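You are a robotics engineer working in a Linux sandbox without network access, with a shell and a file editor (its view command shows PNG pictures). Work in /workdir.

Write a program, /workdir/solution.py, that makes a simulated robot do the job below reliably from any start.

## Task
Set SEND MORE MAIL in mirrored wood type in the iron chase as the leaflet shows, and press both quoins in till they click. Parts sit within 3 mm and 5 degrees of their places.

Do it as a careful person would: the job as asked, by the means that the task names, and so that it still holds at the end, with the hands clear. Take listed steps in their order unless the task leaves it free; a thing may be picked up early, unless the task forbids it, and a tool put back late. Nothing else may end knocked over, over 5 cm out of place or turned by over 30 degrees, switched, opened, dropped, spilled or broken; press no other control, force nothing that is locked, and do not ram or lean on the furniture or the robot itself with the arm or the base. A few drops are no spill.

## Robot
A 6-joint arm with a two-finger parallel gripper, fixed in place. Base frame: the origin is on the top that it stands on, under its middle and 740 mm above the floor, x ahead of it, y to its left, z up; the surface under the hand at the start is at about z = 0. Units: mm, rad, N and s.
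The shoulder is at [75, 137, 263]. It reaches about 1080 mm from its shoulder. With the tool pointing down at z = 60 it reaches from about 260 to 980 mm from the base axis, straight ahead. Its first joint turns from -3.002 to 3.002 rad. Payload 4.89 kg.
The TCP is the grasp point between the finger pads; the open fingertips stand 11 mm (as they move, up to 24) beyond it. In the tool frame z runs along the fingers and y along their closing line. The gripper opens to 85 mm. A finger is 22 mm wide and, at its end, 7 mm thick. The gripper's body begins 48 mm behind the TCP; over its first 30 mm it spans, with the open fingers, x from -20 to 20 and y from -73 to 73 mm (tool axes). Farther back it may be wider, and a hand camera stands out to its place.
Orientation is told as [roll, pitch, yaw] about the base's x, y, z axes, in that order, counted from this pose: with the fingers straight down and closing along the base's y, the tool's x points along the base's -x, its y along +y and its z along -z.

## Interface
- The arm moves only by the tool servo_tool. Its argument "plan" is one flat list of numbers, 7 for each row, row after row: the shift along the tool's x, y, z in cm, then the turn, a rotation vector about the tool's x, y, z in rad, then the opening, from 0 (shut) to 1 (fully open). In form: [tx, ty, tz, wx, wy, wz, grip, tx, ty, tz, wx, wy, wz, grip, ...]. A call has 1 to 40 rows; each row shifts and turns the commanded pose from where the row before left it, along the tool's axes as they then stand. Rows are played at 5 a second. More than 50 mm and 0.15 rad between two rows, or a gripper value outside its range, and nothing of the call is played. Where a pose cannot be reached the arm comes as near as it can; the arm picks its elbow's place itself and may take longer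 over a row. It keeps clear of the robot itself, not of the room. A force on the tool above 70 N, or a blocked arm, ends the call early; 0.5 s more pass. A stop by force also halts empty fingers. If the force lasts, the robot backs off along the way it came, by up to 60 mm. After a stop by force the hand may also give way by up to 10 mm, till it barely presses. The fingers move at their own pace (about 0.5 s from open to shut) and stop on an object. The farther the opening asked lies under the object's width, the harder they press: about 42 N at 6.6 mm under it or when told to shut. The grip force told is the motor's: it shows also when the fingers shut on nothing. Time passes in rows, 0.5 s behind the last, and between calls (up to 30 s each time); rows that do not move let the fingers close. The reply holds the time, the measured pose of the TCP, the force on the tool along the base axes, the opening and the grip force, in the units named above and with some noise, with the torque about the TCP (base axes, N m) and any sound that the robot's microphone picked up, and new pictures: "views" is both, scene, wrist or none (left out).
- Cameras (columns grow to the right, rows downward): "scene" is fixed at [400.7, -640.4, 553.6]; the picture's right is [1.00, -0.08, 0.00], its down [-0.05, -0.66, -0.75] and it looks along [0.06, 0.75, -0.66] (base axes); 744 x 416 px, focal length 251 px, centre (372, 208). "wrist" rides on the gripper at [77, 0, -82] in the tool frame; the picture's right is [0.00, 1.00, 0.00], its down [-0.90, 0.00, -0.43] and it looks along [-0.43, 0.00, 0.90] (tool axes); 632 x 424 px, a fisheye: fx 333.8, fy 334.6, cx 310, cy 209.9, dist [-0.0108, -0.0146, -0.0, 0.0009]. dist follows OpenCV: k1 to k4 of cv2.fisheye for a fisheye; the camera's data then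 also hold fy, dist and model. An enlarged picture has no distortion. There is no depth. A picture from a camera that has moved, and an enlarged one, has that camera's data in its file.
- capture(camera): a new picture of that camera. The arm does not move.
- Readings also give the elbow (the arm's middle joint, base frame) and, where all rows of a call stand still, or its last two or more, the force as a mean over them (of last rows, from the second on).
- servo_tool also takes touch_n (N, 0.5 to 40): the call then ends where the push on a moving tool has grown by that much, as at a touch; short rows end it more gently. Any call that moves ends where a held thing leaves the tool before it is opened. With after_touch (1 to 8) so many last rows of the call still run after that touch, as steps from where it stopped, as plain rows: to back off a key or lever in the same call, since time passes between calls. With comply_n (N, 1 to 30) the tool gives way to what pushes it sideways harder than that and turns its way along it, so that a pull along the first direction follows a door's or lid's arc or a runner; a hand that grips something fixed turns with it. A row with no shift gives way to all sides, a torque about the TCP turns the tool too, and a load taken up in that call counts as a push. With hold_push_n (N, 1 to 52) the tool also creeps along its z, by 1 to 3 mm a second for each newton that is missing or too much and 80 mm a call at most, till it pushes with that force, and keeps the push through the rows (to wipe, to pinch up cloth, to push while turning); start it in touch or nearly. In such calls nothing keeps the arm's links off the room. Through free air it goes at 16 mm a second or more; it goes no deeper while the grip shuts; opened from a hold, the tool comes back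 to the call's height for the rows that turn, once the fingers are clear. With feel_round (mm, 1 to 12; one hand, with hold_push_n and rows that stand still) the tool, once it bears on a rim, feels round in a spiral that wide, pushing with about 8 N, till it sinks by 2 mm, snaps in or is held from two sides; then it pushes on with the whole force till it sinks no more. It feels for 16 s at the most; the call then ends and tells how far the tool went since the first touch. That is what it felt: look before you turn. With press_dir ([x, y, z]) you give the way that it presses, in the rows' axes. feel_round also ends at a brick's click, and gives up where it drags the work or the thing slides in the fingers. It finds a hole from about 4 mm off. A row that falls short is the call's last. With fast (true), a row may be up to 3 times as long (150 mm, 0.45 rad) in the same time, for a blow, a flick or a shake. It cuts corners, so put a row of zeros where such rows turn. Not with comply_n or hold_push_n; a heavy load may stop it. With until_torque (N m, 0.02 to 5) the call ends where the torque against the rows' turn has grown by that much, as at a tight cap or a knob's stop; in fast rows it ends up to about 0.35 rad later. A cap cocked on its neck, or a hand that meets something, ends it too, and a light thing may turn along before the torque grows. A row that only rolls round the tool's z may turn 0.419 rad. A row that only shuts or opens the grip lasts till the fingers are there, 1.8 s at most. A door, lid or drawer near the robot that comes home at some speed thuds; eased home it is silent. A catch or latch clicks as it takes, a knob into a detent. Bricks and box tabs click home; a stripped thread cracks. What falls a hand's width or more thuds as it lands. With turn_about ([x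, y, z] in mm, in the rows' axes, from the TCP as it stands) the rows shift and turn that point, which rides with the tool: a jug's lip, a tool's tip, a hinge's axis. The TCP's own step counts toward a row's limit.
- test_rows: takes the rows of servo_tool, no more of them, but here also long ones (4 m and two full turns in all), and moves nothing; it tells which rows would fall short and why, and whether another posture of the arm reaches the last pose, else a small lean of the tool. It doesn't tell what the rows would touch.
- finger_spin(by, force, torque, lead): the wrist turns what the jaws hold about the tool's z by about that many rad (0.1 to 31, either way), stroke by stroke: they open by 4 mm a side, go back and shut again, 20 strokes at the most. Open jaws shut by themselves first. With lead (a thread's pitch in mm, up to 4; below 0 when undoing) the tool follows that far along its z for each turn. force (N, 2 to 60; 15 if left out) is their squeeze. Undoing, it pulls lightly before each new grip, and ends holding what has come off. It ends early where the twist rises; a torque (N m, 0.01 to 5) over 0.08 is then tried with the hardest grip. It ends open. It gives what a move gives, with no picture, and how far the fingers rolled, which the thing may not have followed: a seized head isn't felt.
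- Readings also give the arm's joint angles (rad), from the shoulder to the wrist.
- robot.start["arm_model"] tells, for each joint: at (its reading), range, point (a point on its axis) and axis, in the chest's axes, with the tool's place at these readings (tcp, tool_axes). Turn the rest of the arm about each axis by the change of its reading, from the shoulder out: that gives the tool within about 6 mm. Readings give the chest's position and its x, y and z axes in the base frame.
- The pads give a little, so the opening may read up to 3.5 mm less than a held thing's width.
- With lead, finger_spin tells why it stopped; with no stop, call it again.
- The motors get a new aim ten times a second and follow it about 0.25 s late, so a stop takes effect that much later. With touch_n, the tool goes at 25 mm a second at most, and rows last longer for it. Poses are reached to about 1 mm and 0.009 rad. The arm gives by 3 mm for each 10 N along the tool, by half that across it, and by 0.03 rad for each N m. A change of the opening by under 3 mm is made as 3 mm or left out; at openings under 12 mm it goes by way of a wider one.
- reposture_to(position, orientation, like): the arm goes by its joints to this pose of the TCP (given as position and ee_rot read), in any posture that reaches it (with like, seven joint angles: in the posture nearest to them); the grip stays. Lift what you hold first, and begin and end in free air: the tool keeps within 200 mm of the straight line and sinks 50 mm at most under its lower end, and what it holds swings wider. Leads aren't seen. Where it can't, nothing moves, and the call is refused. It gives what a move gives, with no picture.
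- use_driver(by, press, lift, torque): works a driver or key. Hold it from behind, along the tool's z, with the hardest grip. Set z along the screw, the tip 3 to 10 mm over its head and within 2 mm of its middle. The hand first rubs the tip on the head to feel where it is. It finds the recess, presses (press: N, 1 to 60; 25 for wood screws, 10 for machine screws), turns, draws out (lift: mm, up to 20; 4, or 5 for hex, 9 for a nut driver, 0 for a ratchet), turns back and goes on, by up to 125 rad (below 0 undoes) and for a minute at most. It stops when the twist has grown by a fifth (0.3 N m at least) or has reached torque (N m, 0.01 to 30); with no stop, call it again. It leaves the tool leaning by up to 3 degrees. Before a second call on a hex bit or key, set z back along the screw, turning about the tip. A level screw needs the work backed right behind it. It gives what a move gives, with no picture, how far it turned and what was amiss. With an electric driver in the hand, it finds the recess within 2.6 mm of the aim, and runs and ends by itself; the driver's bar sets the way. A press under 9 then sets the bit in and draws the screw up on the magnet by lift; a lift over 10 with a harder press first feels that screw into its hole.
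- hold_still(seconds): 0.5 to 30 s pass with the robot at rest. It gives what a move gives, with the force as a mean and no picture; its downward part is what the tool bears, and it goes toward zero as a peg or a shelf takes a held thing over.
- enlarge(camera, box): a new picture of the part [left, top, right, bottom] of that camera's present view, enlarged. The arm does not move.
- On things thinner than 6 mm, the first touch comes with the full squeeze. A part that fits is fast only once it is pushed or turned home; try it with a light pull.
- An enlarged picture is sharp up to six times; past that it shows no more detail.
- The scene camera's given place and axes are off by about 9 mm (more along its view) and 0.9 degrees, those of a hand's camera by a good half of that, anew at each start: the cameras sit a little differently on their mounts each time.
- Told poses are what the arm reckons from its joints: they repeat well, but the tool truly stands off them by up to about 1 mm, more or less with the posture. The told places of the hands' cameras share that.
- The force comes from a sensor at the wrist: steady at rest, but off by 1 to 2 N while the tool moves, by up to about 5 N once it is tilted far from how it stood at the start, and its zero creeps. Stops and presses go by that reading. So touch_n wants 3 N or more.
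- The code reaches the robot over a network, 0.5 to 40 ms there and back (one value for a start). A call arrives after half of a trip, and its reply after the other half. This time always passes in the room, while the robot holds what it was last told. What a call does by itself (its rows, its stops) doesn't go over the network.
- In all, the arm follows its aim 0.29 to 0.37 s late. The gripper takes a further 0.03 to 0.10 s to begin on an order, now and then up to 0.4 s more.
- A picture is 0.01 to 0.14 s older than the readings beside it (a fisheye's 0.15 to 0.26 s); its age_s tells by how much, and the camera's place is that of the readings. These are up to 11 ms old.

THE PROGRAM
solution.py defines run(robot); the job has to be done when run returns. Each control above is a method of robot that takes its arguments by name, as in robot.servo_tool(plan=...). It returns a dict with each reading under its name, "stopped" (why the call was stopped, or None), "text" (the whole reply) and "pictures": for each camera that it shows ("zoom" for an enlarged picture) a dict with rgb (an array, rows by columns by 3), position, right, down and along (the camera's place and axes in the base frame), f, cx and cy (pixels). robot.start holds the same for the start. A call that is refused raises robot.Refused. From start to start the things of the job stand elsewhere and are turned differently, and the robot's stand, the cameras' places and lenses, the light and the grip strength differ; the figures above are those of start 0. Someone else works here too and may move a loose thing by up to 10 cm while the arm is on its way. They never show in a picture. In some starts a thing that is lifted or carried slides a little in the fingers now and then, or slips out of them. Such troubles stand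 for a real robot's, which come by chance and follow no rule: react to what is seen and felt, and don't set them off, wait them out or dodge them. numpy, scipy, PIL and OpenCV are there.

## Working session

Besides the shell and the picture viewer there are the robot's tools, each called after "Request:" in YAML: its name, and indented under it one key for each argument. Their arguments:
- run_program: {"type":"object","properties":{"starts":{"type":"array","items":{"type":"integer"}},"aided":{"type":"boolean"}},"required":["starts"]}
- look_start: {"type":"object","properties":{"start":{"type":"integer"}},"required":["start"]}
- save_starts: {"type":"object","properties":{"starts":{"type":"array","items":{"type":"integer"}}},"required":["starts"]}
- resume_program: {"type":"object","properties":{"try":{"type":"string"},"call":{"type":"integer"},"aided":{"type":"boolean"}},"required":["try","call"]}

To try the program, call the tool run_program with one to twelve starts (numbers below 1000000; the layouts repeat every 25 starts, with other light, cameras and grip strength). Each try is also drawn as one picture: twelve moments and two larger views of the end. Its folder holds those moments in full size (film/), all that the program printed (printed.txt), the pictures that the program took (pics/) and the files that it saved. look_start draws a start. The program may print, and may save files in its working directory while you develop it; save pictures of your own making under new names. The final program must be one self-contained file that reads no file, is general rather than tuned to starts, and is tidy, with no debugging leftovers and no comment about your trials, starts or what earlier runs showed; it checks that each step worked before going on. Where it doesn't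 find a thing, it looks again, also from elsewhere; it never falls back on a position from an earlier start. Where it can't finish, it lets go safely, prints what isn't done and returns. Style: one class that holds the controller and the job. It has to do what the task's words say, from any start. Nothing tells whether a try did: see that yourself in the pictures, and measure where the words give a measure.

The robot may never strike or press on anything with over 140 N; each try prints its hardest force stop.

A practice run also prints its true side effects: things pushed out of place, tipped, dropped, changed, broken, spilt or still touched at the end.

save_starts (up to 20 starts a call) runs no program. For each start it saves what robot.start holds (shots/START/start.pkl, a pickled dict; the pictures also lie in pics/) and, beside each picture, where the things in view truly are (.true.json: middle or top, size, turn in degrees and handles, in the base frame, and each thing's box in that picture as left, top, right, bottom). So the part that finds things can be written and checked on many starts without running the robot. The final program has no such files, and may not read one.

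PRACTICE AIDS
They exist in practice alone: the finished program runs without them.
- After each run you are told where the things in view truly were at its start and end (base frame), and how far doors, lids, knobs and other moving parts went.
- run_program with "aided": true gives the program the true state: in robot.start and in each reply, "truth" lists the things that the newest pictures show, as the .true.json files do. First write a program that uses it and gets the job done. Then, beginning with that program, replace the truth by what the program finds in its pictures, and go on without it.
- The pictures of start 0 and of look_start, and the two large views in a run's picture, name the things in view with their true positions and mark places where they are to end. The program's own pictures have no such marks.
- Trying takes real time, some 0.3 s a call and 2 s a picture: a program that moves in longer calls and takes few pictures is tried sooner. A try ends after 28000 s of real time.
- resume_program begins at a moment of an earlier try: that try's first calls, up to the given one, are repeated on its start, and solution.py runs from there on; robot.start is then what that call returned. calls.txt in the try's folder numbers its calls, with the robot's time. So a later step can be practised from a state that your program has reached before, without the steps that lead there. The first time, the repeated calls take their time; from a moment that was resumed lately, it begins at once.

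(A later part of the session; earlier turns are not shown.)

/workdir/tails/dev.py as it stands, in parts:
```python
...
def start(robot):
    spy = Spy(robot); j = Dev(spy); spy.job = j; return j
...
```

```bash
cd /workdir && cat src/40_survey.py
```

```text
    # ------------------------------------------------------------------ looking

    def view_from(self, picture, on_hand=True):
        told = Rotation.from_matrix(np.array([picture["right"], picture["down"], picture["along"]]).T).as_matrix()
        view = Record(rgb=picture["rgb"].astype(np.float32), told=(np.array(picture["position"], float), told),
                      fx=picture["f"], fy=picture.get("fy", picture["f"]), cx=picture["cx"], cy=picture["cy"],
                      dist=picture.get("dist"), free=np.ones(picture["rgb"].shape[:2], bool))
        view = remounted(view, self.mount * on_hand)
        if on_hand:
            position, axes = self.measured()
            view.free = clear_of_hand(view, position, axes, self.reading["opening"])
            if view.dist is not None:
                self.lens = Record(**{**vars(view), "told": ((view.told[0] - position) @ axes, axes.T @ told)})
        if self.tint is not None:
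            view.tint = table_tint(view, self.tint)
        return view

    def look(self):
        return self.view_from(self.robot.capture(camera="wrist")["pictures"]["wrist"])

    def zoom(self, points, margin):
        """An enlarged view from the hand camera of some points and a margin round them."""
        position, axes = self.measured()
        lens = remounted(self.lens, self.mount)
        ring = margin * heading(np.arange(8) * PI / 4)
        pixels = project(lens, ((points[:, None] + ring).reshape(-1, 3) - position) @ axes)
        shape = np.array(lens.free.shape[::-1])
        size = np.clip(np.ptp(pixels, axis=0).max(), 70, shape).astype(int)
        corner = np.clip((pixels.min(axis=0) + pixels.max(axis=0) - size) / 2, 0, shape - size).astype(int)
        reply = self.robot.enlarge(camera="wrist", box=[*corner.tolist(), *(corner + size).tolist()])
        return self.view_from(reply["pictures"]["zoom"])

    def in_sight(self, eyes, points):
        """Whether the lines from eyes to points pass the leaflet stands and the robot's foot."""
        steps = np.linspace(0.03, 1, 16)[:, None]
        samples = points[..., None, :] + steps * (eyes - points)[..., None, :]
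        return np.minimum(self.stand_distance(samples), box_distance(samples, *ROBOT_FOOT)).min(axis=-1) > 5

    def vantages(self, target, distance, way=-UP):
        """Poses from which the hand camera sees a target, those that look the given way and lie near first."""
        grid = np.array(list(product((-0.75, -0.5, -0.25, 0, 0.25, 0.5, 0.75, 1.0), (-0.6, -0.3, 0, 0.3, 0.6),
                                     np.linspace(-2.6, 2.6, 14))))
        base = posture(unit(target * [1, 1, 0]) * max(np.linalg.norm(target), 400), TOOL_DOWN).angles[0]
        axes = axes_at(np.column_stack([np.full(len(grid), base), grid]))
        sight = axes @ [-np.sin(CAMERA_TILT - 0.2), 0, np.cos(CAMERA_TILT - 0.2)]
        eyes = target - distance * sight
        positions = eyes - axes @ CAMERA_PLACE
        good = (self.slack(positions, axes) > 12) & self.in_sight(eyes, np.broadcast_to(target, eyes.shape))
        effort = np.abs(posture(positions, axes).angles - posture(self.position, self.axes).angles).sum(axis=1)
        cost = np.arccos(np.clip(sight @ way, -1, 1)) + 0.05 * effort + 0.1 * np.abs(grid[:, :2]).sum(axis=1)
        return [(positions[k], axes[k]) for k in np.argsort(cost) if good[k]]

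    # ------------------------------------------------------------------ finding the chase and the leaflet

    def find_chase(self):
        """Looks for the chase from afar, and makes sure of it from above. Returns that view."""
        pictures = self.robot.start["pictures"]
        views = [self.view_from(pictures["scene"], on_hand=False), self.view_from(pictures["wrist"])]
        self.move(np.r_[self.position[:2], max(self.position[2], SURVEY_HEIGHT)])
        for bearing in (0.0, -0.8, 0.8, -1.5, 1.5, 0.0):
            guesses = [guess for view in views
                       for guess in chase_candidates(view, (350, 0), 2000, 4, np.arange(0, PI, PI / 30))[:2]]
            for score, centre, yaw in sorted(guesses, key=lambda guess: -guess[0]):
                if score < 0.1 or not 280 < np.linalg.norm(centre) < 1000:
                    continue
                view = self.look_from_above(centre)
                for _, centre, yaw in chase_candidates(view, centre, 440, 2, yaw + np.linspace(-0.3, 0.3, 13))[:1]:
                    match = match_chase(view, Record(centre=centre, axes=spin(yaw)))
                    if match.score > 0.6:
                        self.chase = Record(centre=match.centre * [1, 1, 0], axes=match.axes)
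                        return view
            views = [self.look_from_above(620 * heading(bearing))]
        raise RuntimeError("the chase was not found")

    def look_from_above(self, centre):
        """A view of a place on the table, from above anything that stands there."""
        radius = np.clip(np.linalg.norm(centre[:2]), 400, 720)
        self.travel(radius * unit(centre * [1, 1, 0]) + SURVEY_HEIGHT * UP, tool_axes(-centre))
        return self.look()

    def find_leaflet(self, view):
        """Finds the leaflet, and turns the chase's frame so that its y points there."""
        views = [view]
        poses = list(product(np.arange(-120, 121, 8), np.arange(112, 250, 6),
                             np.add.outer([0, PI], np.arange(-0.3, 0.31, 0.03)).ravel()))
        for attempt in range(4):
            behind = fit_stand(views, self.chase, poses)[1].axes[:, 1] * (-1) ** (attempt // 2)
            position = self.chase.centre + (220 - 60 * (attempt % 2)) * behind + 520 * UP
            position[:2] *= np.clip(np.linalg.norm(position[:2]), 380, 700) / np.linalg.norm(position[:2])
            choices = np.array([tool_axes(spin(angle) @ -behind) for angle in (0, 0.5, -0.5, 1, -1)])
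            self.travel(position, choices[self.slack(np.tile(position, (5, 1)), choices).clip(max=20).argmax()])
            views.append(self.look())
            score, stand = fit_stand(views[-2:], self.chase, poses)
            if score > 0.3:
                if dot(stand.centre - self.chase.centre, self.chase.axes[:, 1]) < 0:
                    self.chase.axes = self.chase.axes @ spin(PI)
                self.stands = [stand, self.rear_stand()]
                return
        raise RuntimeError("the leaflet was not found")

    def rear_stand(self):
        return Record(centre=self.in_chase(0, REAR_STAND_FOOT, 0), axes=self.chase.axes @ spin(PI))

    def look_at_stand(self, stand):
        """Corrects a stand's place from views of its face. Returns whether it was found."""
        poses = list(product(np.arange(-80, 81, 8), np.arange(-60, 61, 6), np.arange(-0.15, 0.16, 0.03)))
        outline = stand.centre + corners([STAND_HALF_WIDTH, 0, 0]) @ stand.axes.T
        outline[::2] += stand.axes @ [0, STAND_LEAN, STAND_HEIGHT]
        lens = remounted(self.lens, self.mount)
        for distance in (480, 420, 540):
            choices = self.vantages(stand.centre + stand.axes @ [0, 30, 100], distance)
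            choices = [(position, axes) for position, axes in choices
                       if dot(position + axes @ CAMERA_PLACE - stand.centre, stand.axes[:, 1]) < 100
                       and is_seen(lens, project(lens, (outline - position) @ axes)).all()]
            if self.travel_to_any(choices):
                score, found = fit_stand([self.look()], stand, poses)
                if score > 0.5:
                    stand.centre, stand.axes = found.centre, found.axes
                    return True
        return False

    def slide_stand(self, stand, shift):
        """Takes a stand by its top edge, slides it over the table, and looks where it has got to."""
        along, slope = stand.axes[:, 0], stand.axes @ STAND_SLOPE
        edge = stand.centre + stand.axes @ [0, STAND_LEAN, STAND_HEIGHT]
        self.opening = 45.0
        choices = [(edge + aside * along + HOVER * slope, np.column_stack([x, np.cross(x, slope), -slope]))
                   for aside, x in product((0, 50, -50, 100, -100, 150, -150), (along, -along))]
        if not self.travel_to_any([(position, axes) for position, axes in choices if self.slack(
                position + np.outer(np.linspace(0, 1, 6), shift), np.tile(axes, (6, 1, 1))).min() > 5]):
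            raise RuntimeError("the top of a leaflet stand cannot be reached")
        if not self.move(self.position - (HOVER - 4) * slope, step=5.0, touch_n=4.0):
            self.set_opening(0.0)
            self.rest(2)
            start = self.measured()[0]
            self.move(self.position + shift, step=5.0, touch_n=20.0)
            stand.centre = stand.centre + (self.measured()[0] - start) * [1, 1, 0]
            self.set_opening(45.0)
        self.move(self.position + HOVER * slope, step=15.0)
        self.look_at_stand(stand)

    def shoulder_room(self, stand):
        """The room that a stand leaves the shoulder, wherever the hand may have to go."""
        base = posture(self.chase.centre, TOOL_DOWN).angles[0]
        housing = SHOULDER + HOUSING_ASIDE * heading(base + PI / 2 + np.linspace(-1.4, 0.6, 60))
        return stand_distance(housing, stand).min() - HOUSING_RADIUS

    def make_room(self):
        """Slides the stands aside where the arm's shoulder would push them."""
        for stand in self.stands:
            if stand is self.stands[0] or self.shoulder_room(stand) < 40:
                self.look_at_stand(stand)
            vars(stand).setdefault("home", stand.centre)
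            for _ in range(3):
                if self.shoulder_room(stand) < 10:
                    shifts = np.outer(sorted(range(-150, 151, 2), key=abs), self.chase.axes[:, 0])
                    self.slide_stand(stand, shifts[np.argmax([self.shoulder_room(moved(stand, shift)) > 16
                                                              for shift in shifts])])

    def put_stands_back(self):
        for stand in self.stands:
            for _ in range(3):
                shift = (getattr(stand, "home", stand.centre) - stand.centre) * [1, 1, 0]
                if np.linalg.norm(shift) > 15:
                    self.slide_stand(stand, shift)

    def calibrate(self):
        """Finds the chase's exact place by touch, and the camera's mount from views of the chase."""
        if self.slack(self.in_chase(0, 0, 120)[None], self.hand_across_lines()[None], 0.0)[0] < 30:
            self.make_room()
        base = posture(self.chase.centre, TOOL_DOWN).angles[0]
        leans = [(0, 0), (0.45, 0), (0, -0.4), (0, 0), (0, 0.4), (-0.4, 0), (0, 0)]
        self.opening = 0.0
        views, matches = [], []
        for lean, roll in zip(leans, np.linspace(-2.4, 2.4, 7)):
            axes = axes_at(np.r_[base, lean, roll])
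            sight = axes @ [-np.sin(CAMERA_TILT - 0.2), 0, np.cos(CAMERA_TILT - 0.2)]
            places = self.chase.centre - np.outer([230, 270, 320, 380], sight) - axes @ CAMERA_PLACE
            room = self.slack(places, np.tile(axes, (4, 1, 1))).clip(max=25)
            if room.max() > 10 and self.travel_to_any([(places[room.argmax()], axes)]):
                view = self.zoom(self.in_chase(0, 0, BED) + corners(np.r_[OUTER, 10]) @ self.chase.axes.T, 20)
                match = match_chase(view, self.chase)
                if match.score > 0.55:
                    views.append(view)
                    matches.append(match)
        if len(views) < 3:
            raise RuntimeError("the chase was not seen well enough")
        _, self.chase, _ = fit_mount(views, matches, self.chase, trust=0.001)
        self.feel_chase()
        if not hasattr(self.stands[1], "home"):
            self.stands[1] = self.rear_stand()
        self.mount, _, misfit = fit_mount(views, matches, self.chase, trust=3.0)
        if misfit > 1.0:
            raise RuntimeError("the camera and the fingers disagree about the chase")

    def feel_chase(self):
        """Corrects the chase's place by touching its bed and its walls."""
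        axes = self.hand_across_lines()
        self.travel(self.in_chase(0, -30, BED + 38), axes)
        if not self.touch(-26 * UP):
            raise RuntimeError("the chase's bed was not felt")
        self.table = self.chase.centre[2] = self.reading["position"][2] - tip_reach(0) - BED
        felt = []
        for x, y, way in ((50, -72, (1, 0)), (-50, -72, (-1, 0)), (0, -72, (0, -1)),
                          (50, 68, (1, 0)), (-50, 68, (-1, 0)), (0, 72, (0, 1))):
            way = self.chase.axes[:, :2] @ way
            self.move(self.in_chase(x, y, BED + 28))
            if not self.touch(13 * way):
                raise RuntimeError("a wall of the chase was not felt")
            felt.append(dot(self.measured()[0] - self.chase.centre, way))
            self.move(self.position - 4 * way)
        self.move(self.position + 60 * UP)
        near, far = (felt[0] - felt[1]) / 2, (felt[3] - felt[4]) / 2
        self.chase = Record(centre=self.in_chase((near + far) / 2, (felt[5] - felt[2]) / 2, 0),
                            axes=self.chase.axes @ spin((near - far) / 140))

    def hand_across_lines(self):
        """The upright hand that closes across the lines of type and has most room at the head of the chase."""
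        choices = np.array([tool_axes(sign * self.chase.axes[:, 0]) for sign in (1, -1)])
        places = np.tile(self.in_chase(0, 75, 60), (2, 1))
        room = self.slack(places, choices, 0.0).clip(max=10)
        return choices[np.argmax(room - np.abs(posture(places, choices).angles[:, 3]))]

    def get_bearings(self):
        """Finds the chase and the leaflet, and takes the table's tint from in front of the chase."""
        above = self.find_chase()
        self.find_leaflet(above)
        angles = np.linspace(PI, 2 * PI, 60)
        ring = self.chase.centre + np.concatenate([r * heading(angles) for r in (150, 180, 210)]) @ self.chase.axes.T
        pixels = project(above, ring)
        self.tint = np.median(tint_of(sample(cv2.blur(above.rgb, (5, 5)), pixels[is_seen(above, pixels)])), axis=0)

    # ------------------------------------------------------------------ finding the parts

    def find_parts(self):
        """Looks over the table till all the parts are known, or all of it is seen."""
        for view in self.table_views(self.chase.centre):
            for place, half in self.patches(view):
                self.examine(place, half)
            if not any(map(self.is_missing, KINDS.values())):
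                return

    def is_missing(self, kind):
        """Whether fewer parts of a kind are known than the forme takes."""
        return sum(part.kind is kind for part in self.known()) < sum(slot.kind is kind for slot in SLOTS)

    def check_surplus(self):
        """Looks closely at the parts of which more are known than the forme takes."""
        surplus = Counter(part.kind.name for part in self.known()) - Counter(slot.kind.name for slot in SLOTS)
        for part in [part for part in self.loose if part.kind.name in surplus]:
            if self.travel_to_any(self.vantages(part.centre, 150 + part.kind.radius)):
                self.look_again(part)

    def table_views(self, around):
        """Looks over the table view by view, beginning round a place."""
        spots = level_grid(self.in_chase(0, -20, 15), yaw_of(self.chase.axes), (1450, 900), 50).reshape(-1, 3)
        radius = np.linalg.norm(spots, axis=1)
        spots = spots[(radius > 190) & (radius < 1220) & (self.stand_distance(spots) > 15)]
        worth = np.exp(-np.linalg.norm(spots - around, axis=1) / 200)
        nearness = np.exp(-(np.linalg.norm(spots[:, None] - spots, axis=-1) / 200) ** 2)
        self.opening = FULL_OPENING
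        for _ in range(24):
            if worth.max() < 0.015:
                return
            target = np.argmax(np.where(worth > 0, nearness @ worth, 0))
            worth[nearness[target] > 0.9] = 0
            if self.travel_to_any(self.vantages(spots[target], 430)):
                view = self.look()
                yield view
                patches = spots[:, None] + 55 * heading(np.arange(4) * PI / 2)
                steep = np.linalg.norm((spots - view.position)[:, :2], axis=1) < 0.95 * view.position[2]
                worth[is_seen(view, project(view, patches)).all(axis=1) & steep
                      & self.in_sight(np.broadcast_to(view.position, spots.shape), spots)] = 0

    def shows(self, view, part):
        """Whether a view holds the whole of a part."""
        points = outline_of(part) + 4 * np.sign(part.kind.outline) * (np.abs(part.axes[2]) < 0.7) @ part.axes.T
        eyes = np.broadcast_to(view.position, points.shape)
        return is_seen(view, project(view, points)).all() and self.in_sight(eyes, points + 8 * UP).all()

    def patches(self, view, grey_too=False):
        """Forgets the loose parts that a view shows to be gone. Returns the middles and half sizes of the
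        coloured patches in it that no known part accounts for."""
        height = view.position[2] - self.table
        canvas = make_canvas(view, np.r_[view.position[:2], self.table + 10], 2.8 * height, max(1.0, height / 240))
        coloured = canvas.matches["coloured"] > 0
        for part in self.loose:
            if self.shows(view, part) and np.linalg.norm((part.centre - view.position)[:2]) < 1.1 * height:
                covered = silhouette(canvas, points_of(part), 0)
                if (coloured & covered).sum() < (0.08 if part.kind.name == "quoin" else 0.4) * covered.sum():
                    self.forget(part)
        new = self.searchable(canvas)
        for part in self.known():
            new &= ~silhouette(canvas, points_of(part), 3 + height / 120)
        masks = [coloured] + [(canvas.matches["grey"] > 0) & ~self.iron_on(canvas)] * grey_too
        return [patch for mask in masks for patch in blobs_of(canvas, mask & new)]

    def iron_on(self, canvas):
        """The places of a canvas that the chase's frame and the edge of its bed plate cover."""
        whole = np.concatenate([corners(np.r_[PLATE, BED]), corners(np.r_[OUTER, RIM])]).clip([-np.inf, -np.inf, 0])
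        inside = corners(np.r_[INNER - 2, 0]) + RIM * UP
        whole, inside = (self.chase.centre + points @ self.chase.axes.T for points in (whole, inside))
        return silhouette(canvas, whole, 1.5) & ~silhouette(canvas, inside, 0.0)

    def searchable(self, canvas):
        """The places of a canvas where parts may lie: on the table and not behind the leaflet."""
        span = (np.arange(len(canvas.seen)) * canvas.step)[4::8]
        points = canvas.corner + span[:, None] * [1, 0, 0] + span[:, None, None] * np.array([0, 1, 0])
        local = self.local(points)
        clear = self.in_sight(np.broadcast_to(canvas.eye, points.shape), points + 8 * UP)
        clear &= (local[..., 1] < 420) & (np.linalg.norm(local, axis=-1) < 680)
        clear &= np.linalg.norm((points - canvas.eye)[..., :2], axis=-1) < 1.4 * canvas.eye[2]
        in_chase = (np.abs(local[..., :2]) < PLATE + 12).all(axis=-1)
        clear, in_chase = (cv2.resize(mask.astype(np.uint8), canvas.seen.shape) > 0 for mask in (clear, in_chase))
        top = ((canvas.matches["table"] > 0.3) | in_chase) & clear
        _, labels, blobs, _ = cv2.connectedComponentsWithStats(cv2.erode(top.astype(np.uint8), np.ones((5, 5))))
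        table = np.zeros(top.shape, np.uint8)
        if len(blobs) > 1:
            largest = labels == 1 + blobs[1:, 4].argmax()
            cv2.fillConvexPoly(table, cv2.convexHull(cv2.findNonZero(largest.astype(np.uint8))), 1)
        return clear & (table > 0) & ~(in_chase & (canvas.matches["dark"] > 0) & (canvas.matches["grey"] > -1))

    def close_up(self, place, reach):
        """An enlarged view round a place, and its canvas without the chase's iron and the parts that are known."""
        view = self.zoom(place + corners([reach, reach, 0]), 32)
        canvas = make_canvas(view, place, 2 * reach + 90, FINE_STEP)
        iron = self.iron_on(canvas)
        canvas.matches["steel"][iron] = canvas.matches["steel"][iron].clip(max=0.25)
        near = [part for part in self.known() if np.linalg.norm(part.centre - place) < part.kind.radius + reach + 60]
        for part, found in [(part, refine_lying(canvas, part, 0.8)) for part in near]:
            if found.score > 0.4 * seen_area(canvas, found):
                erase(canvas, found)
        return view, canvas

    def floor_at(self, place):
        return self.table + BED * (np.abs(self.local(place)[:2]) < OUTER).all()

    def examine(self, place, half):
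        """Identifies the parts that lie in a patch of the table as they were laid out."""
        view, canvas = self.close_up(place, half.max())
        for _ in range(3):
            part = identify(canvas, place, max(18.0, half.max() - 8), self.floor_at(place), KINDS.values(), usual_rests)
            if part is None or part.quality < 0.5:
                return
            if self.shows(view, part) and not is_fragment(canvas, part):
                self.note(part)
            erase(canvas, part)

    def look_for(self, kind, around):
        """Searches for a part that may lie any way up, beginning round a place."""
        self.searches += 1
        if self.searches > 12:
            raise RuntimeError(f"the {kind.name} could not be recovered")
        studied = []
        for view in self.table_views(around):
            guesses, likeliest = [], [] if studied else [(np.r_[around[:2], self.table + 10], np.full(3, 40.0))]
            for place, half in likeliest + self.patches(view, grey_too=kind.name == "quoin"):
                canvas, floor = self.close_up(place, half.max())[1], self.floor_at(place)
                guess, other = (identify(canvas, place, max(18.0, half.max() - 8), floor, *choices)
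                                for choices in (([kind], all_rests), (KINDS.values(), usual_rests)))
                if other and other.kind is not kind and other.quality > 0.7 and best_of([guess, other]) is other:
                    if not is_fragment(canvas, other) and (floor == self.table or self.is_missing(other.kind)):
                        self.note(other)
                elif guess and guess.quality > 0.25 and not is_fragment(canvas, guess):
                    guesses.append(guess)
            for guess in sorted(guesses, key=lambda guess: -guess.score)[:3]:
                if all(np.linalg.norm(guess.centre - place) > 20 for place in studied):
                    studied.append(guess.centre)
                    if self.study(guess):
                        return
            studied.append(np.full(3, np.inf))

    def study(self, guess):
        """Finds how a part lies from views from three sides and from above. Returns whether it is there."""
        place, radius, canvases = np.r_[guess.centre[:2], self.table + 14], guess.kind.radius, []
        for side in [*heading(yaw_of(self.chase.axes) + np.radians([90, 210, 330])), 0 * UP]:
            if self.travel_to_any(self.vantages(place, 190 + radius, unit(0.5 * side - UP))):
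                canvas = self.close_up(place, radius)[1]
                canvas.matches["pale"] = np.maximum(canvas.matches["pale"], canvas.matches["wood"].clip(max=0.0))
                canvases.append(canvas)
        part = fit_freely(canvases, place, guess.kind, self.floor_at(place)) if len(canvases) > 1 else None
        self.on_study(canvases, guess, part)
        if part is None or part.quality < (0.65 if is_bare(part.kind, part.axes) else 0.35):
            return False
        if all(is_fragment(canvas, part) for canvas in canvases):
            return False
        part.studied = True
        self.note(part)
        return True

    def on_study(self, *arguments):
        pass

    def forget(self, part):
        self.loose = [other for other in self.loose if other is not part]

    def note(self, part):
        """Takes a part into the list of loose ones, in place of any that it overlaps."""
        inner = part.centre + 0.7 * np.vstack([part.kind.outline, np.zeros(3)]) @ part.axes.T
        self.loose = [other for other in self.loose if box_distance(inner, *boxes_of(other)[0]).min() > 0] + [part]
        self.spread.append(part.centre[:2])

    def lose(self, part, reason):
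        """Gives up what is known of a part, so that it is looked for anew."""
        self.forget(part)
        self.lost = part
        raise RuntimeError(f"the {part.kind.name} {reason}")

    def look_again(self, part):
        """The part as it lies now, seen from close by."""
        view, on_end = self.zoom(points_of(part), 14), np.ptp(points_of(part)[:, 2]) > 60
        canvas = make_canvas(view, part.centre, 2 * part.kind.radius + 70, FINE_STEP, view.axes if on_end else None)
        if part.kind.name in BLANKS:                    # in the hand's shadow, one wood passes for another
            material = BLANKS[part.kind.name][1]
            canvas.matches[material] = np.maximum(canvas.matches[material], canvas.matches["coloured"].clip(max=0.45))
        if on_end:                                      # from the side, it is hard to tell how far off it stands
            found = refine([canvas], part, [unit(np.cross(UP, part.centre - view.position))], [], reach=3.2)
        else:
            found = refine_lying(canvas, part, reach=3.2)
        if part.kind.face and part.axes[2, 2] > 0.9:
            found = reread(canvas, found)
        if found.score < 0.35 * seen_area(canvas, found) or np.linalg.norm(found.centre - part.centre) > 12:
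            if not getattr(part, "studied", False):
                self.lose(part, "is no longer where it was")
            found = moved(part)
        found.studied = False
        self.forget(part)
        self.note(found)
        return found
```

```bash
cd /workdir && python - <<'EOF'
import ast,re
src=open('solution.py').read()
t=ast.parse(src)
names=[]
for n in ast.walk(t):
    if isinstance(n,(ast.FunctionDef,ast.ClassDef)): names.append(n.name)
for n in t.body:
    if isinstance(n,ast.Assign):
        for tg in n.targets:
            for x in ast.walk(tg):
                if isinstance(x,ast.Name): names.append(x.id)
    if isinstance(n,(ast.Import,ast.ImportFrom)):
        for a in n.names: names.append((a.asname or a.name).split('.')[0])
for nm in sorted(set(names)):
    if len(re.findall(r'\b'+re.escape(nm)+r'\b',src))<2: print('unused',nm)
# unused locals / args
for f in ast.walk(t):
    if isinstance(f,ast.FunctionDef):
        st={x.id for x in ast.walk(f) if isinstance(x,ast.Name) and isinstance(x.ctx,ast.Store)}|{a.arg for a in f.args.args}
        ld={x.id for x in ast.walk(f) if isinstance(x,ast.Name) and isinstance(x.ctx,ast.Load)}
        u=st-ld-{'_','self'}
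        if u: print(f.name,u)
print([l for l in src.split('\n') if 'on_' in l and 'self.on_' in l])
print(re.findall(r'\n\n\n\n+',src).__len__(), [n.name for n in t.body if isinstance(n,ast.ClassDef)])
print(re.findall(r'open\(|pickle|print\(.*',src))
EOF
grep -n "#" solution.py | grep -v "# ------" | cut -c1-160 | sed 's/  */ /g' | tail -45; cp solution.py final_v1.py; rm -rf src_ctx10a; cp -r src src_ctx10a
```

```text
unused __init__
[]
1 ['Compositor']
['print(f"Not done: {trouble}.")', 'print(f"Not set: {\', \'.join(unset) or \'nothing\'}. Quoins pressed home: {len(self.locked)} of 2.")', 'print("The forme is set, and both quoins have clicked home.")']
22:PAD_HALF_WIDTH, FINGERTIP, FINGER = 11.0, 6.5, 11.7 # a finger is thicker above its tip
30:FAR_OFF = 4.5 # the quoins cannot close a wider gap
32:# The arm: where its first two axes cross, its links, and the offsets of its wrist.
36:HOUSING_ASIDE, HOUSING_RADIUS = 142.0, 76.0 # the shoulder's housing stands out to the arm's left
37:ROBOT_FOOT = np.array([0.0, -37, 0]), np.eye(3), np.array([145.0, 182, 102]) # middle, axes and half size
38:MAST, MAST_RADIUS = np.array([-105.0, -145.0]), 58.0 # it carries the scene camera
40:# The chase: half sizes of its opening, frame and bed plate, and the heights of its bed and rim.
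44:# The leaflet leans back on its stand, back to back with the stand of another kit.
48:STAND_RANGE = 370.0 # how far aside a stand can be slid on the table
50:# Tints of the materials against the table's: log of red/green, of green/blue, and of green.
55:# The letters' widths, and the outlines of their mirrored faces as x, y pairs in half millimetres.
72:# The other parts' sizes and materials. A quoin is a steel block with a brass key on top.
465:# The ways to lie on a level top: upright, on either long side, on either end, and face down.
598: matches["ink"] = np.maximum(matches["ink"], matches["red"].clip(max=0.7)) # the wood reddens a face's walls
600: matches["steel"] = np.maximum(matches["grey"], np.minimum(warm, 0.1)) # bright metal mirrors what is near
629: for rise, shade in ((-1, (128, 128)), (0, (128, 128)), (1, colour)): # its walls may look like either
798: self.position, self.axes = self.measured() # the pose that the arm was last told
799: self.opening = FULL_OPENING # the opening that the fingers were last told
800: self.mount = np.zeros(6) # how the hand camera sits off its given place
801: self.wariness = 7.0 # the room that the arm's links are given
805: self.tint = None # the table's tint
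806: self.lens = None # the hand camera's data, in the tool's frame
807: self.loose = [] # the parts that are known to lie about
808: self.forme = {} # the parts that are set, by the number of their slot
809: self.held = None # the part in the hand, in the tool's frame
810: self.attempts = 0 # steps taken since a part was last lifted
811: self.searches = 0 # searches made since then
812: self.locked = set() # the slots whose quoins have clicked home
813: self.clicks = 0 # how many clicks have been heard
814: self.lost = None # a part that has gone astray, as it was last known
815: self.shunned = [] # places where a part could not be laid down
816: self.spread = [] # places where parts have lain on the table
1377: if part.kind.name in BLANKS: # in the hand's shadow, one wood passes for another
1380: if on_end: # from the side, it is hard to tell how far off it stands
1544: self.set_opening(grip.opening) # its sides look alike, but the fingers tell them apart
1634: effort += 1.2 * (lowest.sum(axis=1) == 1) # a fingertip's corner slips off easily
1645: chance = self.searches * self.random.random(len(aside)) # a pose that lost the part is not repeated
1773: bump = (FINGER - FINGERTIP) * bool(kind.face) # type stands high enough to meet the finger's thick part
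1976: grip = self.choose_grip(part) if self.attempts % 4 else None # three vain attempts call for a change
```

```bash
cd /workdir && cat src/20_vision_math.py | head -330
```

```text
def project(view, points):
    """Pixel indices (column, row) of points in a view."""
    local = (points - view.position) @ view.axes
    x, y, z = local[..., 0], local[..., 1], local[..., 2]
    if view.dist is None:
        scale = 1 / np.maximum(z, 1e-3)
    else:
        radius = np.maximum(np.hypot(x, y), 1e-9)
        angle = np.arctan2(radius, z)
        scale = angle * np.polyval(np.r_[view.dist[::-1], 1], angle ** 2) / radius
    return np.stack([view.fx * x * scale + view.cx - 0.5, view.fy * y * scale + view.cy - 0.5], axis=-1)


def remounted(view, mount):
    """The view with its camera shifted and turned from where it was told to be."""
    position, axes = view.told
    return Record(**{**vars(view), "position": position + axes @ mount[:3],
                     "axes": axes @ Rotation.from_rotvec(mount[3:]).as_matrix()})


def clear_of_hand(view, position, axes, opening):
    """The pixels of a hand camera's view that show the room."""
    free = np.ones(view.rgb.shape[:2], np.uint8)
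    if view.dist is not None:
        free = cv2.circle(0 * free, (int(view.cx), int(view.cy)), 335, 1, -1)
    ring = np.stack([np.cos(np.arange(12) * PI / 6), np.sin(np.arange(12) * PI / 6)], axis=-1)
    for *place, radius in np.concatenate(hand_balls(opening)):
        if place[0] < 40 and place[2] > -60:
            centre = position + axes @ place
            across = np.linalg.svd((centre - view.position)[None])[2][1:]
            outline = project(view, centre + 1.1 * radius * ring @ across)
            cv2.fillConvexPoly(free, np.clip(outline, -5000, 5000).astype(np.int32), 0)
    return free > 0


def sample(image, pixels):
    """Image values at pixel positions, linearly interpolated."""
    where = [pixels[..., 1], pixels[..., 0]]
    if image.ndim == 2:
        return map_coordinates(image, where, order=1, mode="nearest")
    return np.stack([map_coordinates(image[..., k], where, order=1, mode="nearest")
                     for k in range(image.shape[2])], axis=-1)


def is_seen(view, pixels):
    """Whether pixels lie in the picture and clear of the hand."""
    rows, columns = view.free.shape
    u, v = np.rint(pixels[..., 0]), np.rint(pixels[..., 1])
    inside = (u >= 1) & (u < columns - 1) & (v >= 1) & (v < rows - 1)
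    return inside & view.free[np.clip(v, 0, rows - 1).astype(int), np.clip(u, 0, columns - 1).astype(int)]


def level_grid(centre, yaw, size, step):
    """Points of a level rectangle; columns run along its x axis, rows along its y axis."""
    x, y = np.meshgrid(*[(np.arange(n) - (n - 1) / 2) * step for n in np.rint(np.array(size) / step).astype(int)])
    return np.asarray(centre, float) + x[..., None] * heading(yaw) + y[..., None] * heading(yaw + PI / 2)


def rectify(view, grid):
    """The view's colours on a grid of points, and where these are seen."""
    pixels = project(view, grid)
    seen = is_seen(view, pixels)
    pixels = np.clip(pixels, -10, 5000).astype(np.float32)
    return cv2.remap(view.rgb, pixels, None, cv2.INTER_LINEAR, borderMode=cv2.BORDER_REPLICATE), seen


def log_grey(rgb):
    return np.log(rgb.mean(axis=-1) + 8).astype(np.float32)


def chase_candidates(view, centre, size, step, yaws):
    """Places where a view shows a dark frame of the chase's size: (score, centre, yaw), best first."""
    found = []
    middle = (INNER + OUTER) / 2
    for yaw in yaws:
        grid = level_grid([centre[0], centre[1], 16], yaw, (size, size), step)
        rgb, seen = rectify(view, grid)
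        grey, sides = log_grey(rgb), []
        for axis in (0, 1):
            window = [max(1, int(6 / step))] * 2
            window[1 - axis] = int(1.8 * INNER[1 - axis] / step)
            band = cv2.blur(grey, tuple(window))
            band[cv2.blur(seen.astype(np.float32), tuple(window)) < 0.7] = np.nan
            for sign in (-1, 1):
                on, inside, outside = (np.roll(band, -sign * round((middle[axis] + shift) / step), 1 - axis)
                                       for shift in (0, -22, 22))
                sides.append(np.clip(np.nan_to_num(np.minimum(inside, outside) - on), -1, 0.6))
        score = (np.mean(sides, axis=0) + np.min(sides, axis=0)) / 2
        score = cv2.GaussianBlur(score, (0, 0), 1.0)
        peaks = np.argwhere((score == maximum_filter(score, int(60 / step))) & (score > 0.05))
        found += [(float(score[r, c]), grid[r, c] * [1, 1, 0], yaw) for r, c in peaks]
    kept = []
    for candidate in sorted(found, key=lambda c: -c[0]):
        if all(np.linalg.norm(candidate[1] - other[1]) > 60 for other in kept):
            kept.append(candidate)
    return kept


def chase_edges(eye, with_bed=False):
    """The frame's edges as seen from a place in the chase's frame: points, and normals towards the lighter side."""
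    points, normals = [], []
    for axis, sign in product((0, 1), (-1, 1)):
        offset = sign * eye[axis]
        edges = [(OUTER, RIM, 1, offset < OUTER[axis]), (INNER, RIM, -1, offset > INNER[axis]),
                 (INNER, RIM, 1, offset < INNER[axis] - 0.25 * eye[2] and not with_bed),
                 (OUTER, BED, 1, offset > OUTER[axis] and with_bed),
                 (INNER, BED, -1, offset < INNER[axis] and with_bed)]
        for half, height, lighter, _ in filter(lambda edge: edge[3], edges):
            line = np.full((21, 3), height - 0.15)
            line[:, axis] = sign * half[axis]
            line[:, 1 - axis] = np.linspace(-0.85, 0.85, 21) * INNER[1 - axis]
            points.append(line)
            normals.append(np.tile(np.eye(3)[axis] * sign * lighter, (21, 1)))
    return np.concatenate(points), np.concatenate(normals)


def edge_pixels(view, image, points, normals, reach):
    """Where the image rises most steeply along each normal, and which of these places count."""
    shifts = np.linspace(-reach, reach, 41)
    pixels = project(view, points[:, None] + shifts[:, None] * normals[:, None])
    slope = gaussian_filter(sample(image, pixels), (0, 1.5), order=(0, 1), mode="nearest")
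    best = np.clip(slope.argmax(axis=1), 1, 39)
    before, peak, after = (slope[np.arange(len(best)), best + k] for k in (-1, 0, 1))
    fraction = np.clip((after - before) / np.maximum(2 * (2 * peak - before - after), 1e-9), -0.5, 0.5)
    shift = shifts[best] + fraction * (shifts[1] - shifts[0])
    good = is_seen(view, pixels).all(axis=1) & (best > 1) & (best < 39) & (peak > 0.15 * np.median(peak))
    return project(view, points + shift[:, None] * normals), good


def edge_misfit(view, points, normals, pixels):
    """How far found edge pixels lie from the edges through these points, in mm along the normals."""
    here = project(view, points)
    along = unit(project(view, points + np.cross(UP, normals)) - here)
    across = np.stack([-along[:, 1], along[:, 0]], axis=-1)
    return dot(pixels - here, across) / dot(project(view, points + normals) - here, across)


def sighting_misfit(view, sighting, centre, axes):
    points, normals, pixels = sighting
    return edge_misfit(view, centre + points @ axes.T, normals @ axes.T, pixels)


def sight_chase(view, chase, reach):
    """The chase's edges as found near where they are expected: points, normals and pixels."""
    points, normals = chase_edges((view.position - chase.centre) @ chase.axes)
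    reach += np.linalg.norm(view.position - chase.centre) / view.fx
    pixels, good = edge_pixels(view, log_grey(view.rgb), chase.centre + points @ chase.axes.T,
                               normals @ chase.axes.T, reach)
    return points[good], normals[good], pixels[good]


def match_chase(view, guess):
    """Where the chase's edges match a view best near a guess, and the share of them that does."""
    grey = cv2.GaussianBlur(log_grey(view.rgb), (0, 0), 1.0)
    points, normals = (column[::2] for column in chase_edges((view.position - guess.centre) @ guess.axes, True))
    pose = np.r_[guess.centre, yaw_of(guess.axes)]
    shifts = np.array(list(product(range(-8, 9), range(-8, 9), (-1, 0, 1), (-1, 0, 1))))
    for margin, step in ((4, [2.5, 2.5, 0, 0.11]), (3, [2.5, 2.5, 8, 0.04]), (2, [0.7, 0.7, 4, 0.015]),
                         (1.5, [0.3, 0.3, 2, 0.005])):
        poses = pose + shifts * step
        inside, outside = (project(view, poses[:, None, :3] + (points + s * normals) @ spin(-poses[:, 3]))
                           for s in (-margin, margin))
        contrast = np.clip((sample(grey, outside) - sample(grey, inside)) / 0.25, -1, 1) * is_seen(view, outside)
        pose = poses[contrast.mean(axis=1).argmax()]
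    return Record(centre=pose[:3], axes=spin(pose[3]), score=contrast.mean(axis=1).max())


def fit_mount(views, matches, chase, trust):
    """The camera's mount and the chase's place that explain the chase's edges in all views."""
    def misfit(p):
        centre = np.r_[p[6:8], chase.centre[2]]
        return np.concatenate([sighting_misfit(remounted(view, p[:6]), sighting, centre, spin(p[8]))
                               for view, sighting in zip(views, sightings)]
                              + [np.repeat((p - first) * weights, 100)])

    sightings = [sight_chase(view, match, 2.5) for view, match in zip(views, matches)]
    pose = first = np.r_[np.zeros(6), chase.centre[:2], yaw_of(chase.axes)]
    weights = np.r_[[0.002] * 3, [1] * 3, trust, trust, 150 * trust]
    for scale in (2.0, 0.6, 0.3):
        fit = least_squares(misfit, pose, loss="cauchy", f_scale=scale, x_scale=[1, 1, 1] + [0.005] * 3 + [1, 1, 0.01])
        pose = fit.x
        found = Record(centre=np.r_[pose[6:8], chase.centre[2]], axes=spin(pose[8]))
        sightings = [sight_chase(remounted(view, pose[:6]), found, 2.0) for view in views]
    return pose[:6], found, np.percentile(np.abs(fit.fun[:-900]), 70)


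def fit_stand(views, frame, poses):
    """The best match for a leaflet's white margin, near any of the poses (x, y, yaw) in a frame: (score, stand)."""
    tints = [cv2.GaussianBlur(np.log(view.rgb + 8), (0, 0), 0.8) for view in views]
    across, up = np.linspace(-200, 200, 24)[:, None] * [1, 0, 0], np.linspace(15, 285, 12)[:, None] * STAND_SLOPE
    points = np.concatenate([across, up + [STAND_HALF_WIDTH, 0, 0], up - [STAND_HALF_WIDTH, 0, 0]])
    inwards = np.repeat([STAND_SLOPE, [-1, 0, 0], [1, 0, 0]], [24, 12, 12], axis=0)
    poses = np.array(list(poses))
    for margin, step in ((6, [3, 2, 0.01]), (3, [1, 0.7, 0.003]), (2.5, [0, 0, 0])):
        axes = frame.axes @ spin(poses[:, 2])
        centres = frame.centre + (axes[:, :, :2] @ poses[:, :2, None])[..., 0]
        score = 0
        for view, tint in zip(views, tints):
            inside, outside = (project(view, centres[:, None] + (points + s * inwards) @ axes.transpose(0, 2, 1))
                               for s in (margin, -margin))
            change = sample(tint, inside) - sample(tint, outside)
            contrast = np.clip(change @ [10, -20, 10], -1, 1) + np.clip(2.5 * np.abs(change[..., 1]), 0, 0.5)
            score = score + (contrast * (is_seen(view, inside) & is_seen(view, outside))).mean(axis=1) / len(views)
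        best = score.argmax()
        poses = poses[best] + np.array(list(product(range(-4, 5), repeat=3))) * step
    return score[best], Record(centre=centres[best], axes=axes[best])
```

```bash
cd /workdir && cat strip.py build.sh; python - <<'EOF'
import re
s=open('solution.py').read()
for m in re.finditer(r'\n\n\n\n+',s): print(repr(s[m.start()-80:m.end()+60]))
for m in re.finditer(r'\n\n\n+    ',s): print(repr(s[m.start()-80:m.end()+60]))
for m in re.finditer(r'[^\n]\n\n?(def |class )',s): print(repr(s[m.start()-80:m.end()+60]))
EOF
```

```text
import re,sys
s=open('/workdir/main.py').read()
s=re.sub(r'    def on_\w+\(self, [^)]*\):\n        pass\n\n','',s)
s=s.replace('''            except Exception as trouble:
                self.on_trouble(trouble)
''','''            except Exception:
''')
s=re.sub(r' +self\.on_\w+\(.*\)\n','',s)
assert 'on_study' not in s and 'on_check' not in s and 'on_inspect' not in s and 'on_trouble' not in s
open('/workdir/solution.py','w').write(s)
#!/bin/bash
cat src/[0-9]*.py > main.py
if [ -z "$1" ]; then python3 strip.py; else cat main.py tails/dev.py $1 > solution.py; fi
'S = (("S", "E", "N", "D"), ("M", "O", "R", "E"), ("M", "A", "I", "L", "spacer"))\n\n\n\ndef unit(v):\n    return v / np.maximum(np.linalg.norm(v, axi'
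```

```bash
cd /workdir && sed -i "s|^assert 'on_study'|s=re.sub(r'\\\\n{4,}','\\\\n\\\\n\\\\n',s)\nassert 'on_study'|" strip.py && ./build.sh && diff final_v1.py solution.py; cp solution.py final_v1.py; python -c "import solution"
```

```text
81d80
< 
```

Request:
run_program:
  starts: [12,13,14,15]

```text
start 12: the program ran to its end; ended at 1368 s after 831 calls; force stops 0; side effects: none; picture: runs/053_start12/film.png
truly, at the start (base frame, mm): side furniture strip middle [956.0, 297.0, 8.0], turned -16.0 degrees; letter s block middle [667.0, -166.0, 12.0], turned 60.0 degrees; letter e block middle [682.0, -272.0, 12.0], turned -150.0 degrees; letter n block middle [603.0, -458.0, 12.0], turned 52.0 degrees; letter d block middle [514.0, -52.0, 12.0], turned 83.0 degrees; thin reglet strip middle [1071.0, 59.0, 4.0], turned 77.0 degrees; letter m block middle [522.0, -195.0, 12.0], turned -1.0 degrees; letter o block middle [319.0, -215.0, 12.0], turned 110.0 degrees; letter r block middle [415.0, -112.0, 12.0], turned -143.0 degrees; letter e block middle [526.0, -462.0, 12.0], turned -94.0 degrees; thin reglet strip middle [797.0, -142.0, 4.0], turned -115.0 degrees; letter m block middle [328.0, -339.0, 12.0], turned 123.0 degrees; letter a block middle [382.0, -174.0, 12.0], turned 65.0 degrees; letter i block middle [400.0, -246.0, 12.0], turned -88.0 degrees; letter l block middle [823.0, 140.0, 12.0], turned 128.0 degrees; blank spacer middle [911.0, 58.0, 8.0], turned 180.0 degrees
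truly, at the end (base frame, mm): side furniture strip middle [636.0, -39.0, 14.0], turned 45.0 degrees; letter s block middle [678.0, 75.0, 18.0], turned 45.0 degrees; letter e block middle [660.0, 57.0, 18.0], turned 45.0 degrees; letter n block middle [640.0, 37.0, 18.0], turned 45.0 degrees; letter d block middle [618.0, 15.0, 18.0], turned 45.0 degrees; thin reglet strip middle [665.0, 26.0, 14.0], turned -135.0 degrees; letter m block middle [747.0, 1.0, 18.0], turned 45.0 degrees; letter o block middle [688.0, 14.0, 18.0], turned -135.0 degrees; letter r block middle [669.0, -6.0, 18.0], turned 45.0 degrees; letter e block middle [651.0, -23.0, 18.0], turned 45.0 degrees; thin reglet strip middle [701.0, -9.0, 14.0], turned 45.0 degrees; letter m block middle [711.0, 36.0, 18.0], turned 45.0 degrees; letter a block middle [724.0, -22.0, 18.0], turned 45.0 degrees; letter i block middle [708.0, -38.0, 18.0], turned -135.0 degrees; letter l block middle [696.0, -50.0, 18.0], turned 45.0 degrees; blank spacer middle [683.0, -63.0, 14.0], turned -135.0 degrees
The forme is set, and both quoins have clicked home.

start 13: the program ran to its end; ended at 1553 s after 919 calls; force stops 0; side effects: none; picture: runs/053_start13/film.png
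truly, at the start (base frame, mm): side furniture strip middle [888.0, 37.0, 8.0], turned -156.0 degrees; letter s block middle [468.0, -262.0, 12.0], turned 162.0 degrees; letter e block middle [710.0, -253.0, 12.0], turned -10.0 degrees; letter n block middle [866.0, -410.0, 12.0], turned -112.0 degrees; letter d block middle [323.0, -185.0, 12.0], turned 8.0 degrees; thin reglet strip middle [1003.0, -112.0, 4.0], turned 52.0 degrees; letter m block middle [498.0, -484.0, 12.0], turned -51.0 degrees; letter o block middle [434.0, -212.0, 12.0], turned -50.0 degrees; letter r block middle [664.0, -324.0, 12.0], turned -112.0 degrees; letter e block middle [945.0, -271.0, 12.0], turned 59.0 degrees; thin reglet strip middle [1018.0, 272.0, 4.0], turned -157.0 degrees; letter m block middle [667.0, -470.0, 12.0], turned 0.0 degrees; letter a block middle [554.0, -241.0, 12.0], turned 130.0 degrees; letter i block middle [534.0, -360.0, 12.0], turned 125.0 degrees; letter l block middle [584.0, -169.0, 12.0], turned -97.0 degrees; blank spacer middle [1098.0, -91.0, 8.0], turned 111.0 degrees
truly, at the end (base frame, mm): side furniture strip middle [707.0, -109.0, 14.0], turned -135.0 degrees; letter s block middle [749.0, 4.0, 18.0], turned 45.0 degrees; letter e block middle [731.0, -14.0, 18.0], turned 45.0 degrees; letter n block middle [711.0, -34.0, 18.0], turned -135.0 degrees; letter d block middle [689.0, -56.0, 18.0], turned 45.0 degrees; thin reglet strip middle [771.0, -80.0, 14.0], turned -135.0 degrees; letter m block middle [817.0, -70.0, 18.0], turned 45.0 degrees; letter o block middle [759.0, -57.0, 18.0], turned 45.0 degrees; letter r block middle [739.0, -77.0, 18.0], turned 45.0 degrees; letter e block middle [722.0, -94.0, 18.0], turned 45.0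 degrees; thin reglet strip middle [736.0, -44.0, 14.0], turned -135.0 degrees; letter m block middle [782.0, -34.0, 18.0], turned 45.0 degrees; letter a block middle [794.0, -93.0, 18.0], turned 45.0 degrees; letter i block middle [779.0, -108.0, 18.0], turned -135.0 degrees; letter l block middle [767.0, -121.0, 18.0], turned 45.0 degrees; blank spacer middle [754.0, -133.0, 14.0], turned 45.0 degrees
The forme is set, and both quoins have clicked home.

start 14: the program ran to its end; ended at 1268 s after 776 calls; force stops 0; side effects: none; picture: runs/053_start14/film.png
truly, at the start (base frame, mm): side furniture strip middle [543.0, -509.0, 8.0], turned -76.0 degrees; letter s block middle [391.0, -890.0, 12.0], turned 168.0 degrees; letter e block middle [254.0, -642.0, 12.0], turned -172.0 degrees; letter n block middle [307.0, -838.0, 12.0], turned 121.0 degrees; letter d block middle [382.0, -601.0, 12.0], turned 25.0 degrees; thin reglet strip middle [507.0, -237.0, 4.0], turned -136.0 degrees; letter m block middle [372.0, -735.0, 12.0], turned 15.0 degrees; letter o block middle [411.0, -663.0, 12.0], turned -69.0 degrees; letter r block middle [127.0, -823.0, 12.0], turned 114.0 degrees; letter e block middle [543.0, -759.0, 12.0], turned -132.0 degrees; thin reglet strip middle [364.0, -99.0, 4.0], turned -121.0 degrees; letter m block middle [190.0, -742.0, 12.0], turned 19.0 degrees; letter a block middle [386.0, -825.0, 12.0], turned 121.0 degrees; letter i block middle [467.0, -640.0, 12.0], turned 9.0 degrees; letter l block middle [312.0, -604.0, 12.0], turned -159.0 degrees; blank spacer middle [263.0, -322.0, 8.0], turned 67.0 degrees
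truly, at the end (base frame, mm): side furniture strip middle [327.0, -527.0, 14.0], turned -90.0 degrees; letter s block middle [277.0, -417.0, 18.0], turned 90.0 degrees; letter e block middle [277.0, -443.0, 18.0], turned 90.0 degrees; letter n block middle [277.0, -471.0, 18.0], turned 90.0 degrees; letter d block middle [277.0, -502.0, 18.0], turned 90.0 degrees; thin reglet strip middle [352.0, -461.0, 14.0], turned -90.0 degrees; letter m block middle [378.0, -421.0, 18.0], turned 90.0 degrees; letter o block middle [327.0, -453.0, 18.0], turned -90.0 degrees; letter r block middle [327.0, -481.0, 18.0], turned 90.0 degrees; letter e block middle [327.0, -506.0, 18.0], turned 90.0 degrees; thin reglet strip middle [302.0, -461.0, 14.0], turned -90.0 degrees; letter m block middle [327.0, -421.0, 18.0], turned 90.0 degrees; letter a block middle [378.0, -454.0, 18.0], turned 90.0 degrees; letter i block middle [378.0, -475.0, 18.0], turned 90.0 degrees; letter l block middle [378.0, -493.0, 18.0], turned 90.0 degrees; blank spacer middle [378.0, -511.0, 14.0], turned 90.0 degrees
The forme is set, and both quoins have clicked home.

start 15: the program ran to its end; ended at 1231 s after 782 calls; force stops 0; side effects: none; picture: runs/053_start15/film.png
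truly, at the start (base frame, mm): side furniture strip middle [1013.0, -60.0, 8.0], turned 61.0 degrees; letter s block middle [514.0, -117.0, 12.0], turned 109.0 degrees; letter e block middle [635.0, -233.0, 12.0], turned 13.0 degrees; letter n block middle [441.0, -193.0, 12.0], turned -48.0 degrees; letter d block middle [807.0, 62.0, 12.0], turned 47.0 degrees; thin reglet strip middle [815.0, -208.0, 4.0], turned 96.0 degrees; letter m block middle [368.0, -218.0, 12.0], turned 0.0 degrees; letter o block middle [522.0, -247.0, 12.0], turned 141.0 degrees; letter r block middle [735.0, -279.0, 12.0], turned 116.0 degrees; letter e block middle [592.0, -181.0, 12.0], turned -143.0 degrees; thin reglet strip middle [952.0, 123.0, 4.0], turned -163.0 degrees; letter m block middle [277.0, -273.0, 12.0], turned -79.0 degrees; letter a block middle [488.0, -429.0, 12.0], turned -92.0 degrees; letter i block middle [575.0, -278.0, 12.0], turned 155.0 degrees; letter l block middle [767.0, 140.0, 12.0], turned -166.0 degrees; blank spacer middle [898.0, 170.0, 8.0], turned -90.0 degrees
truly, at the end (base frame, mm): side furniture strip middle [637.0, -38.0, 14.0], turned 45.0 degrees; letter s block middle [678.0, 75.0, 18.0], turned 45.0 degrees; letter e block middle [651.0, -23.0, 18.0], turned 45.0 degrees; letter n block middle [640.0, 37.0, 18.0], turned 45.0 degrees; letter d block middle [618.0, 15.0, 18.0], turned 45.0 degrees; thin reglet strip middle [701.0, -9.0, 14.0], turned 45.0 degrees; letter m block middle [747.0, 1.0, 18.0], turned 45.0 degrees; letter o block middle [688.0, 14.0, 18.0], turned -135.0 degrees; letter r block middle [669.0, -6.0, 18.0], turned 45.0 degrees; letter e block middle [660.0, 57.0, 18.0], turned 45.0 degrees; thin reglet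 strip middle [665.0, 26.0, 14.0], turned -135.0 degrees; letter m block middle [711.0, 37.0, 18.0], turned 45.0 degrees; letter a block middle [724.0, -22.0, 18.0], turned 45.0 degrees; letter i block middle [708.0, -37.0, 18.0], turned -135.0 degrees; letter l block middle [696.0, -50.0, 18.0], turned 45.0 degrees; blank spacer middle [683.0, -62.0, 14.0], turned -135.0 degrees
The forme is set, and both quoins have clicked home.
```

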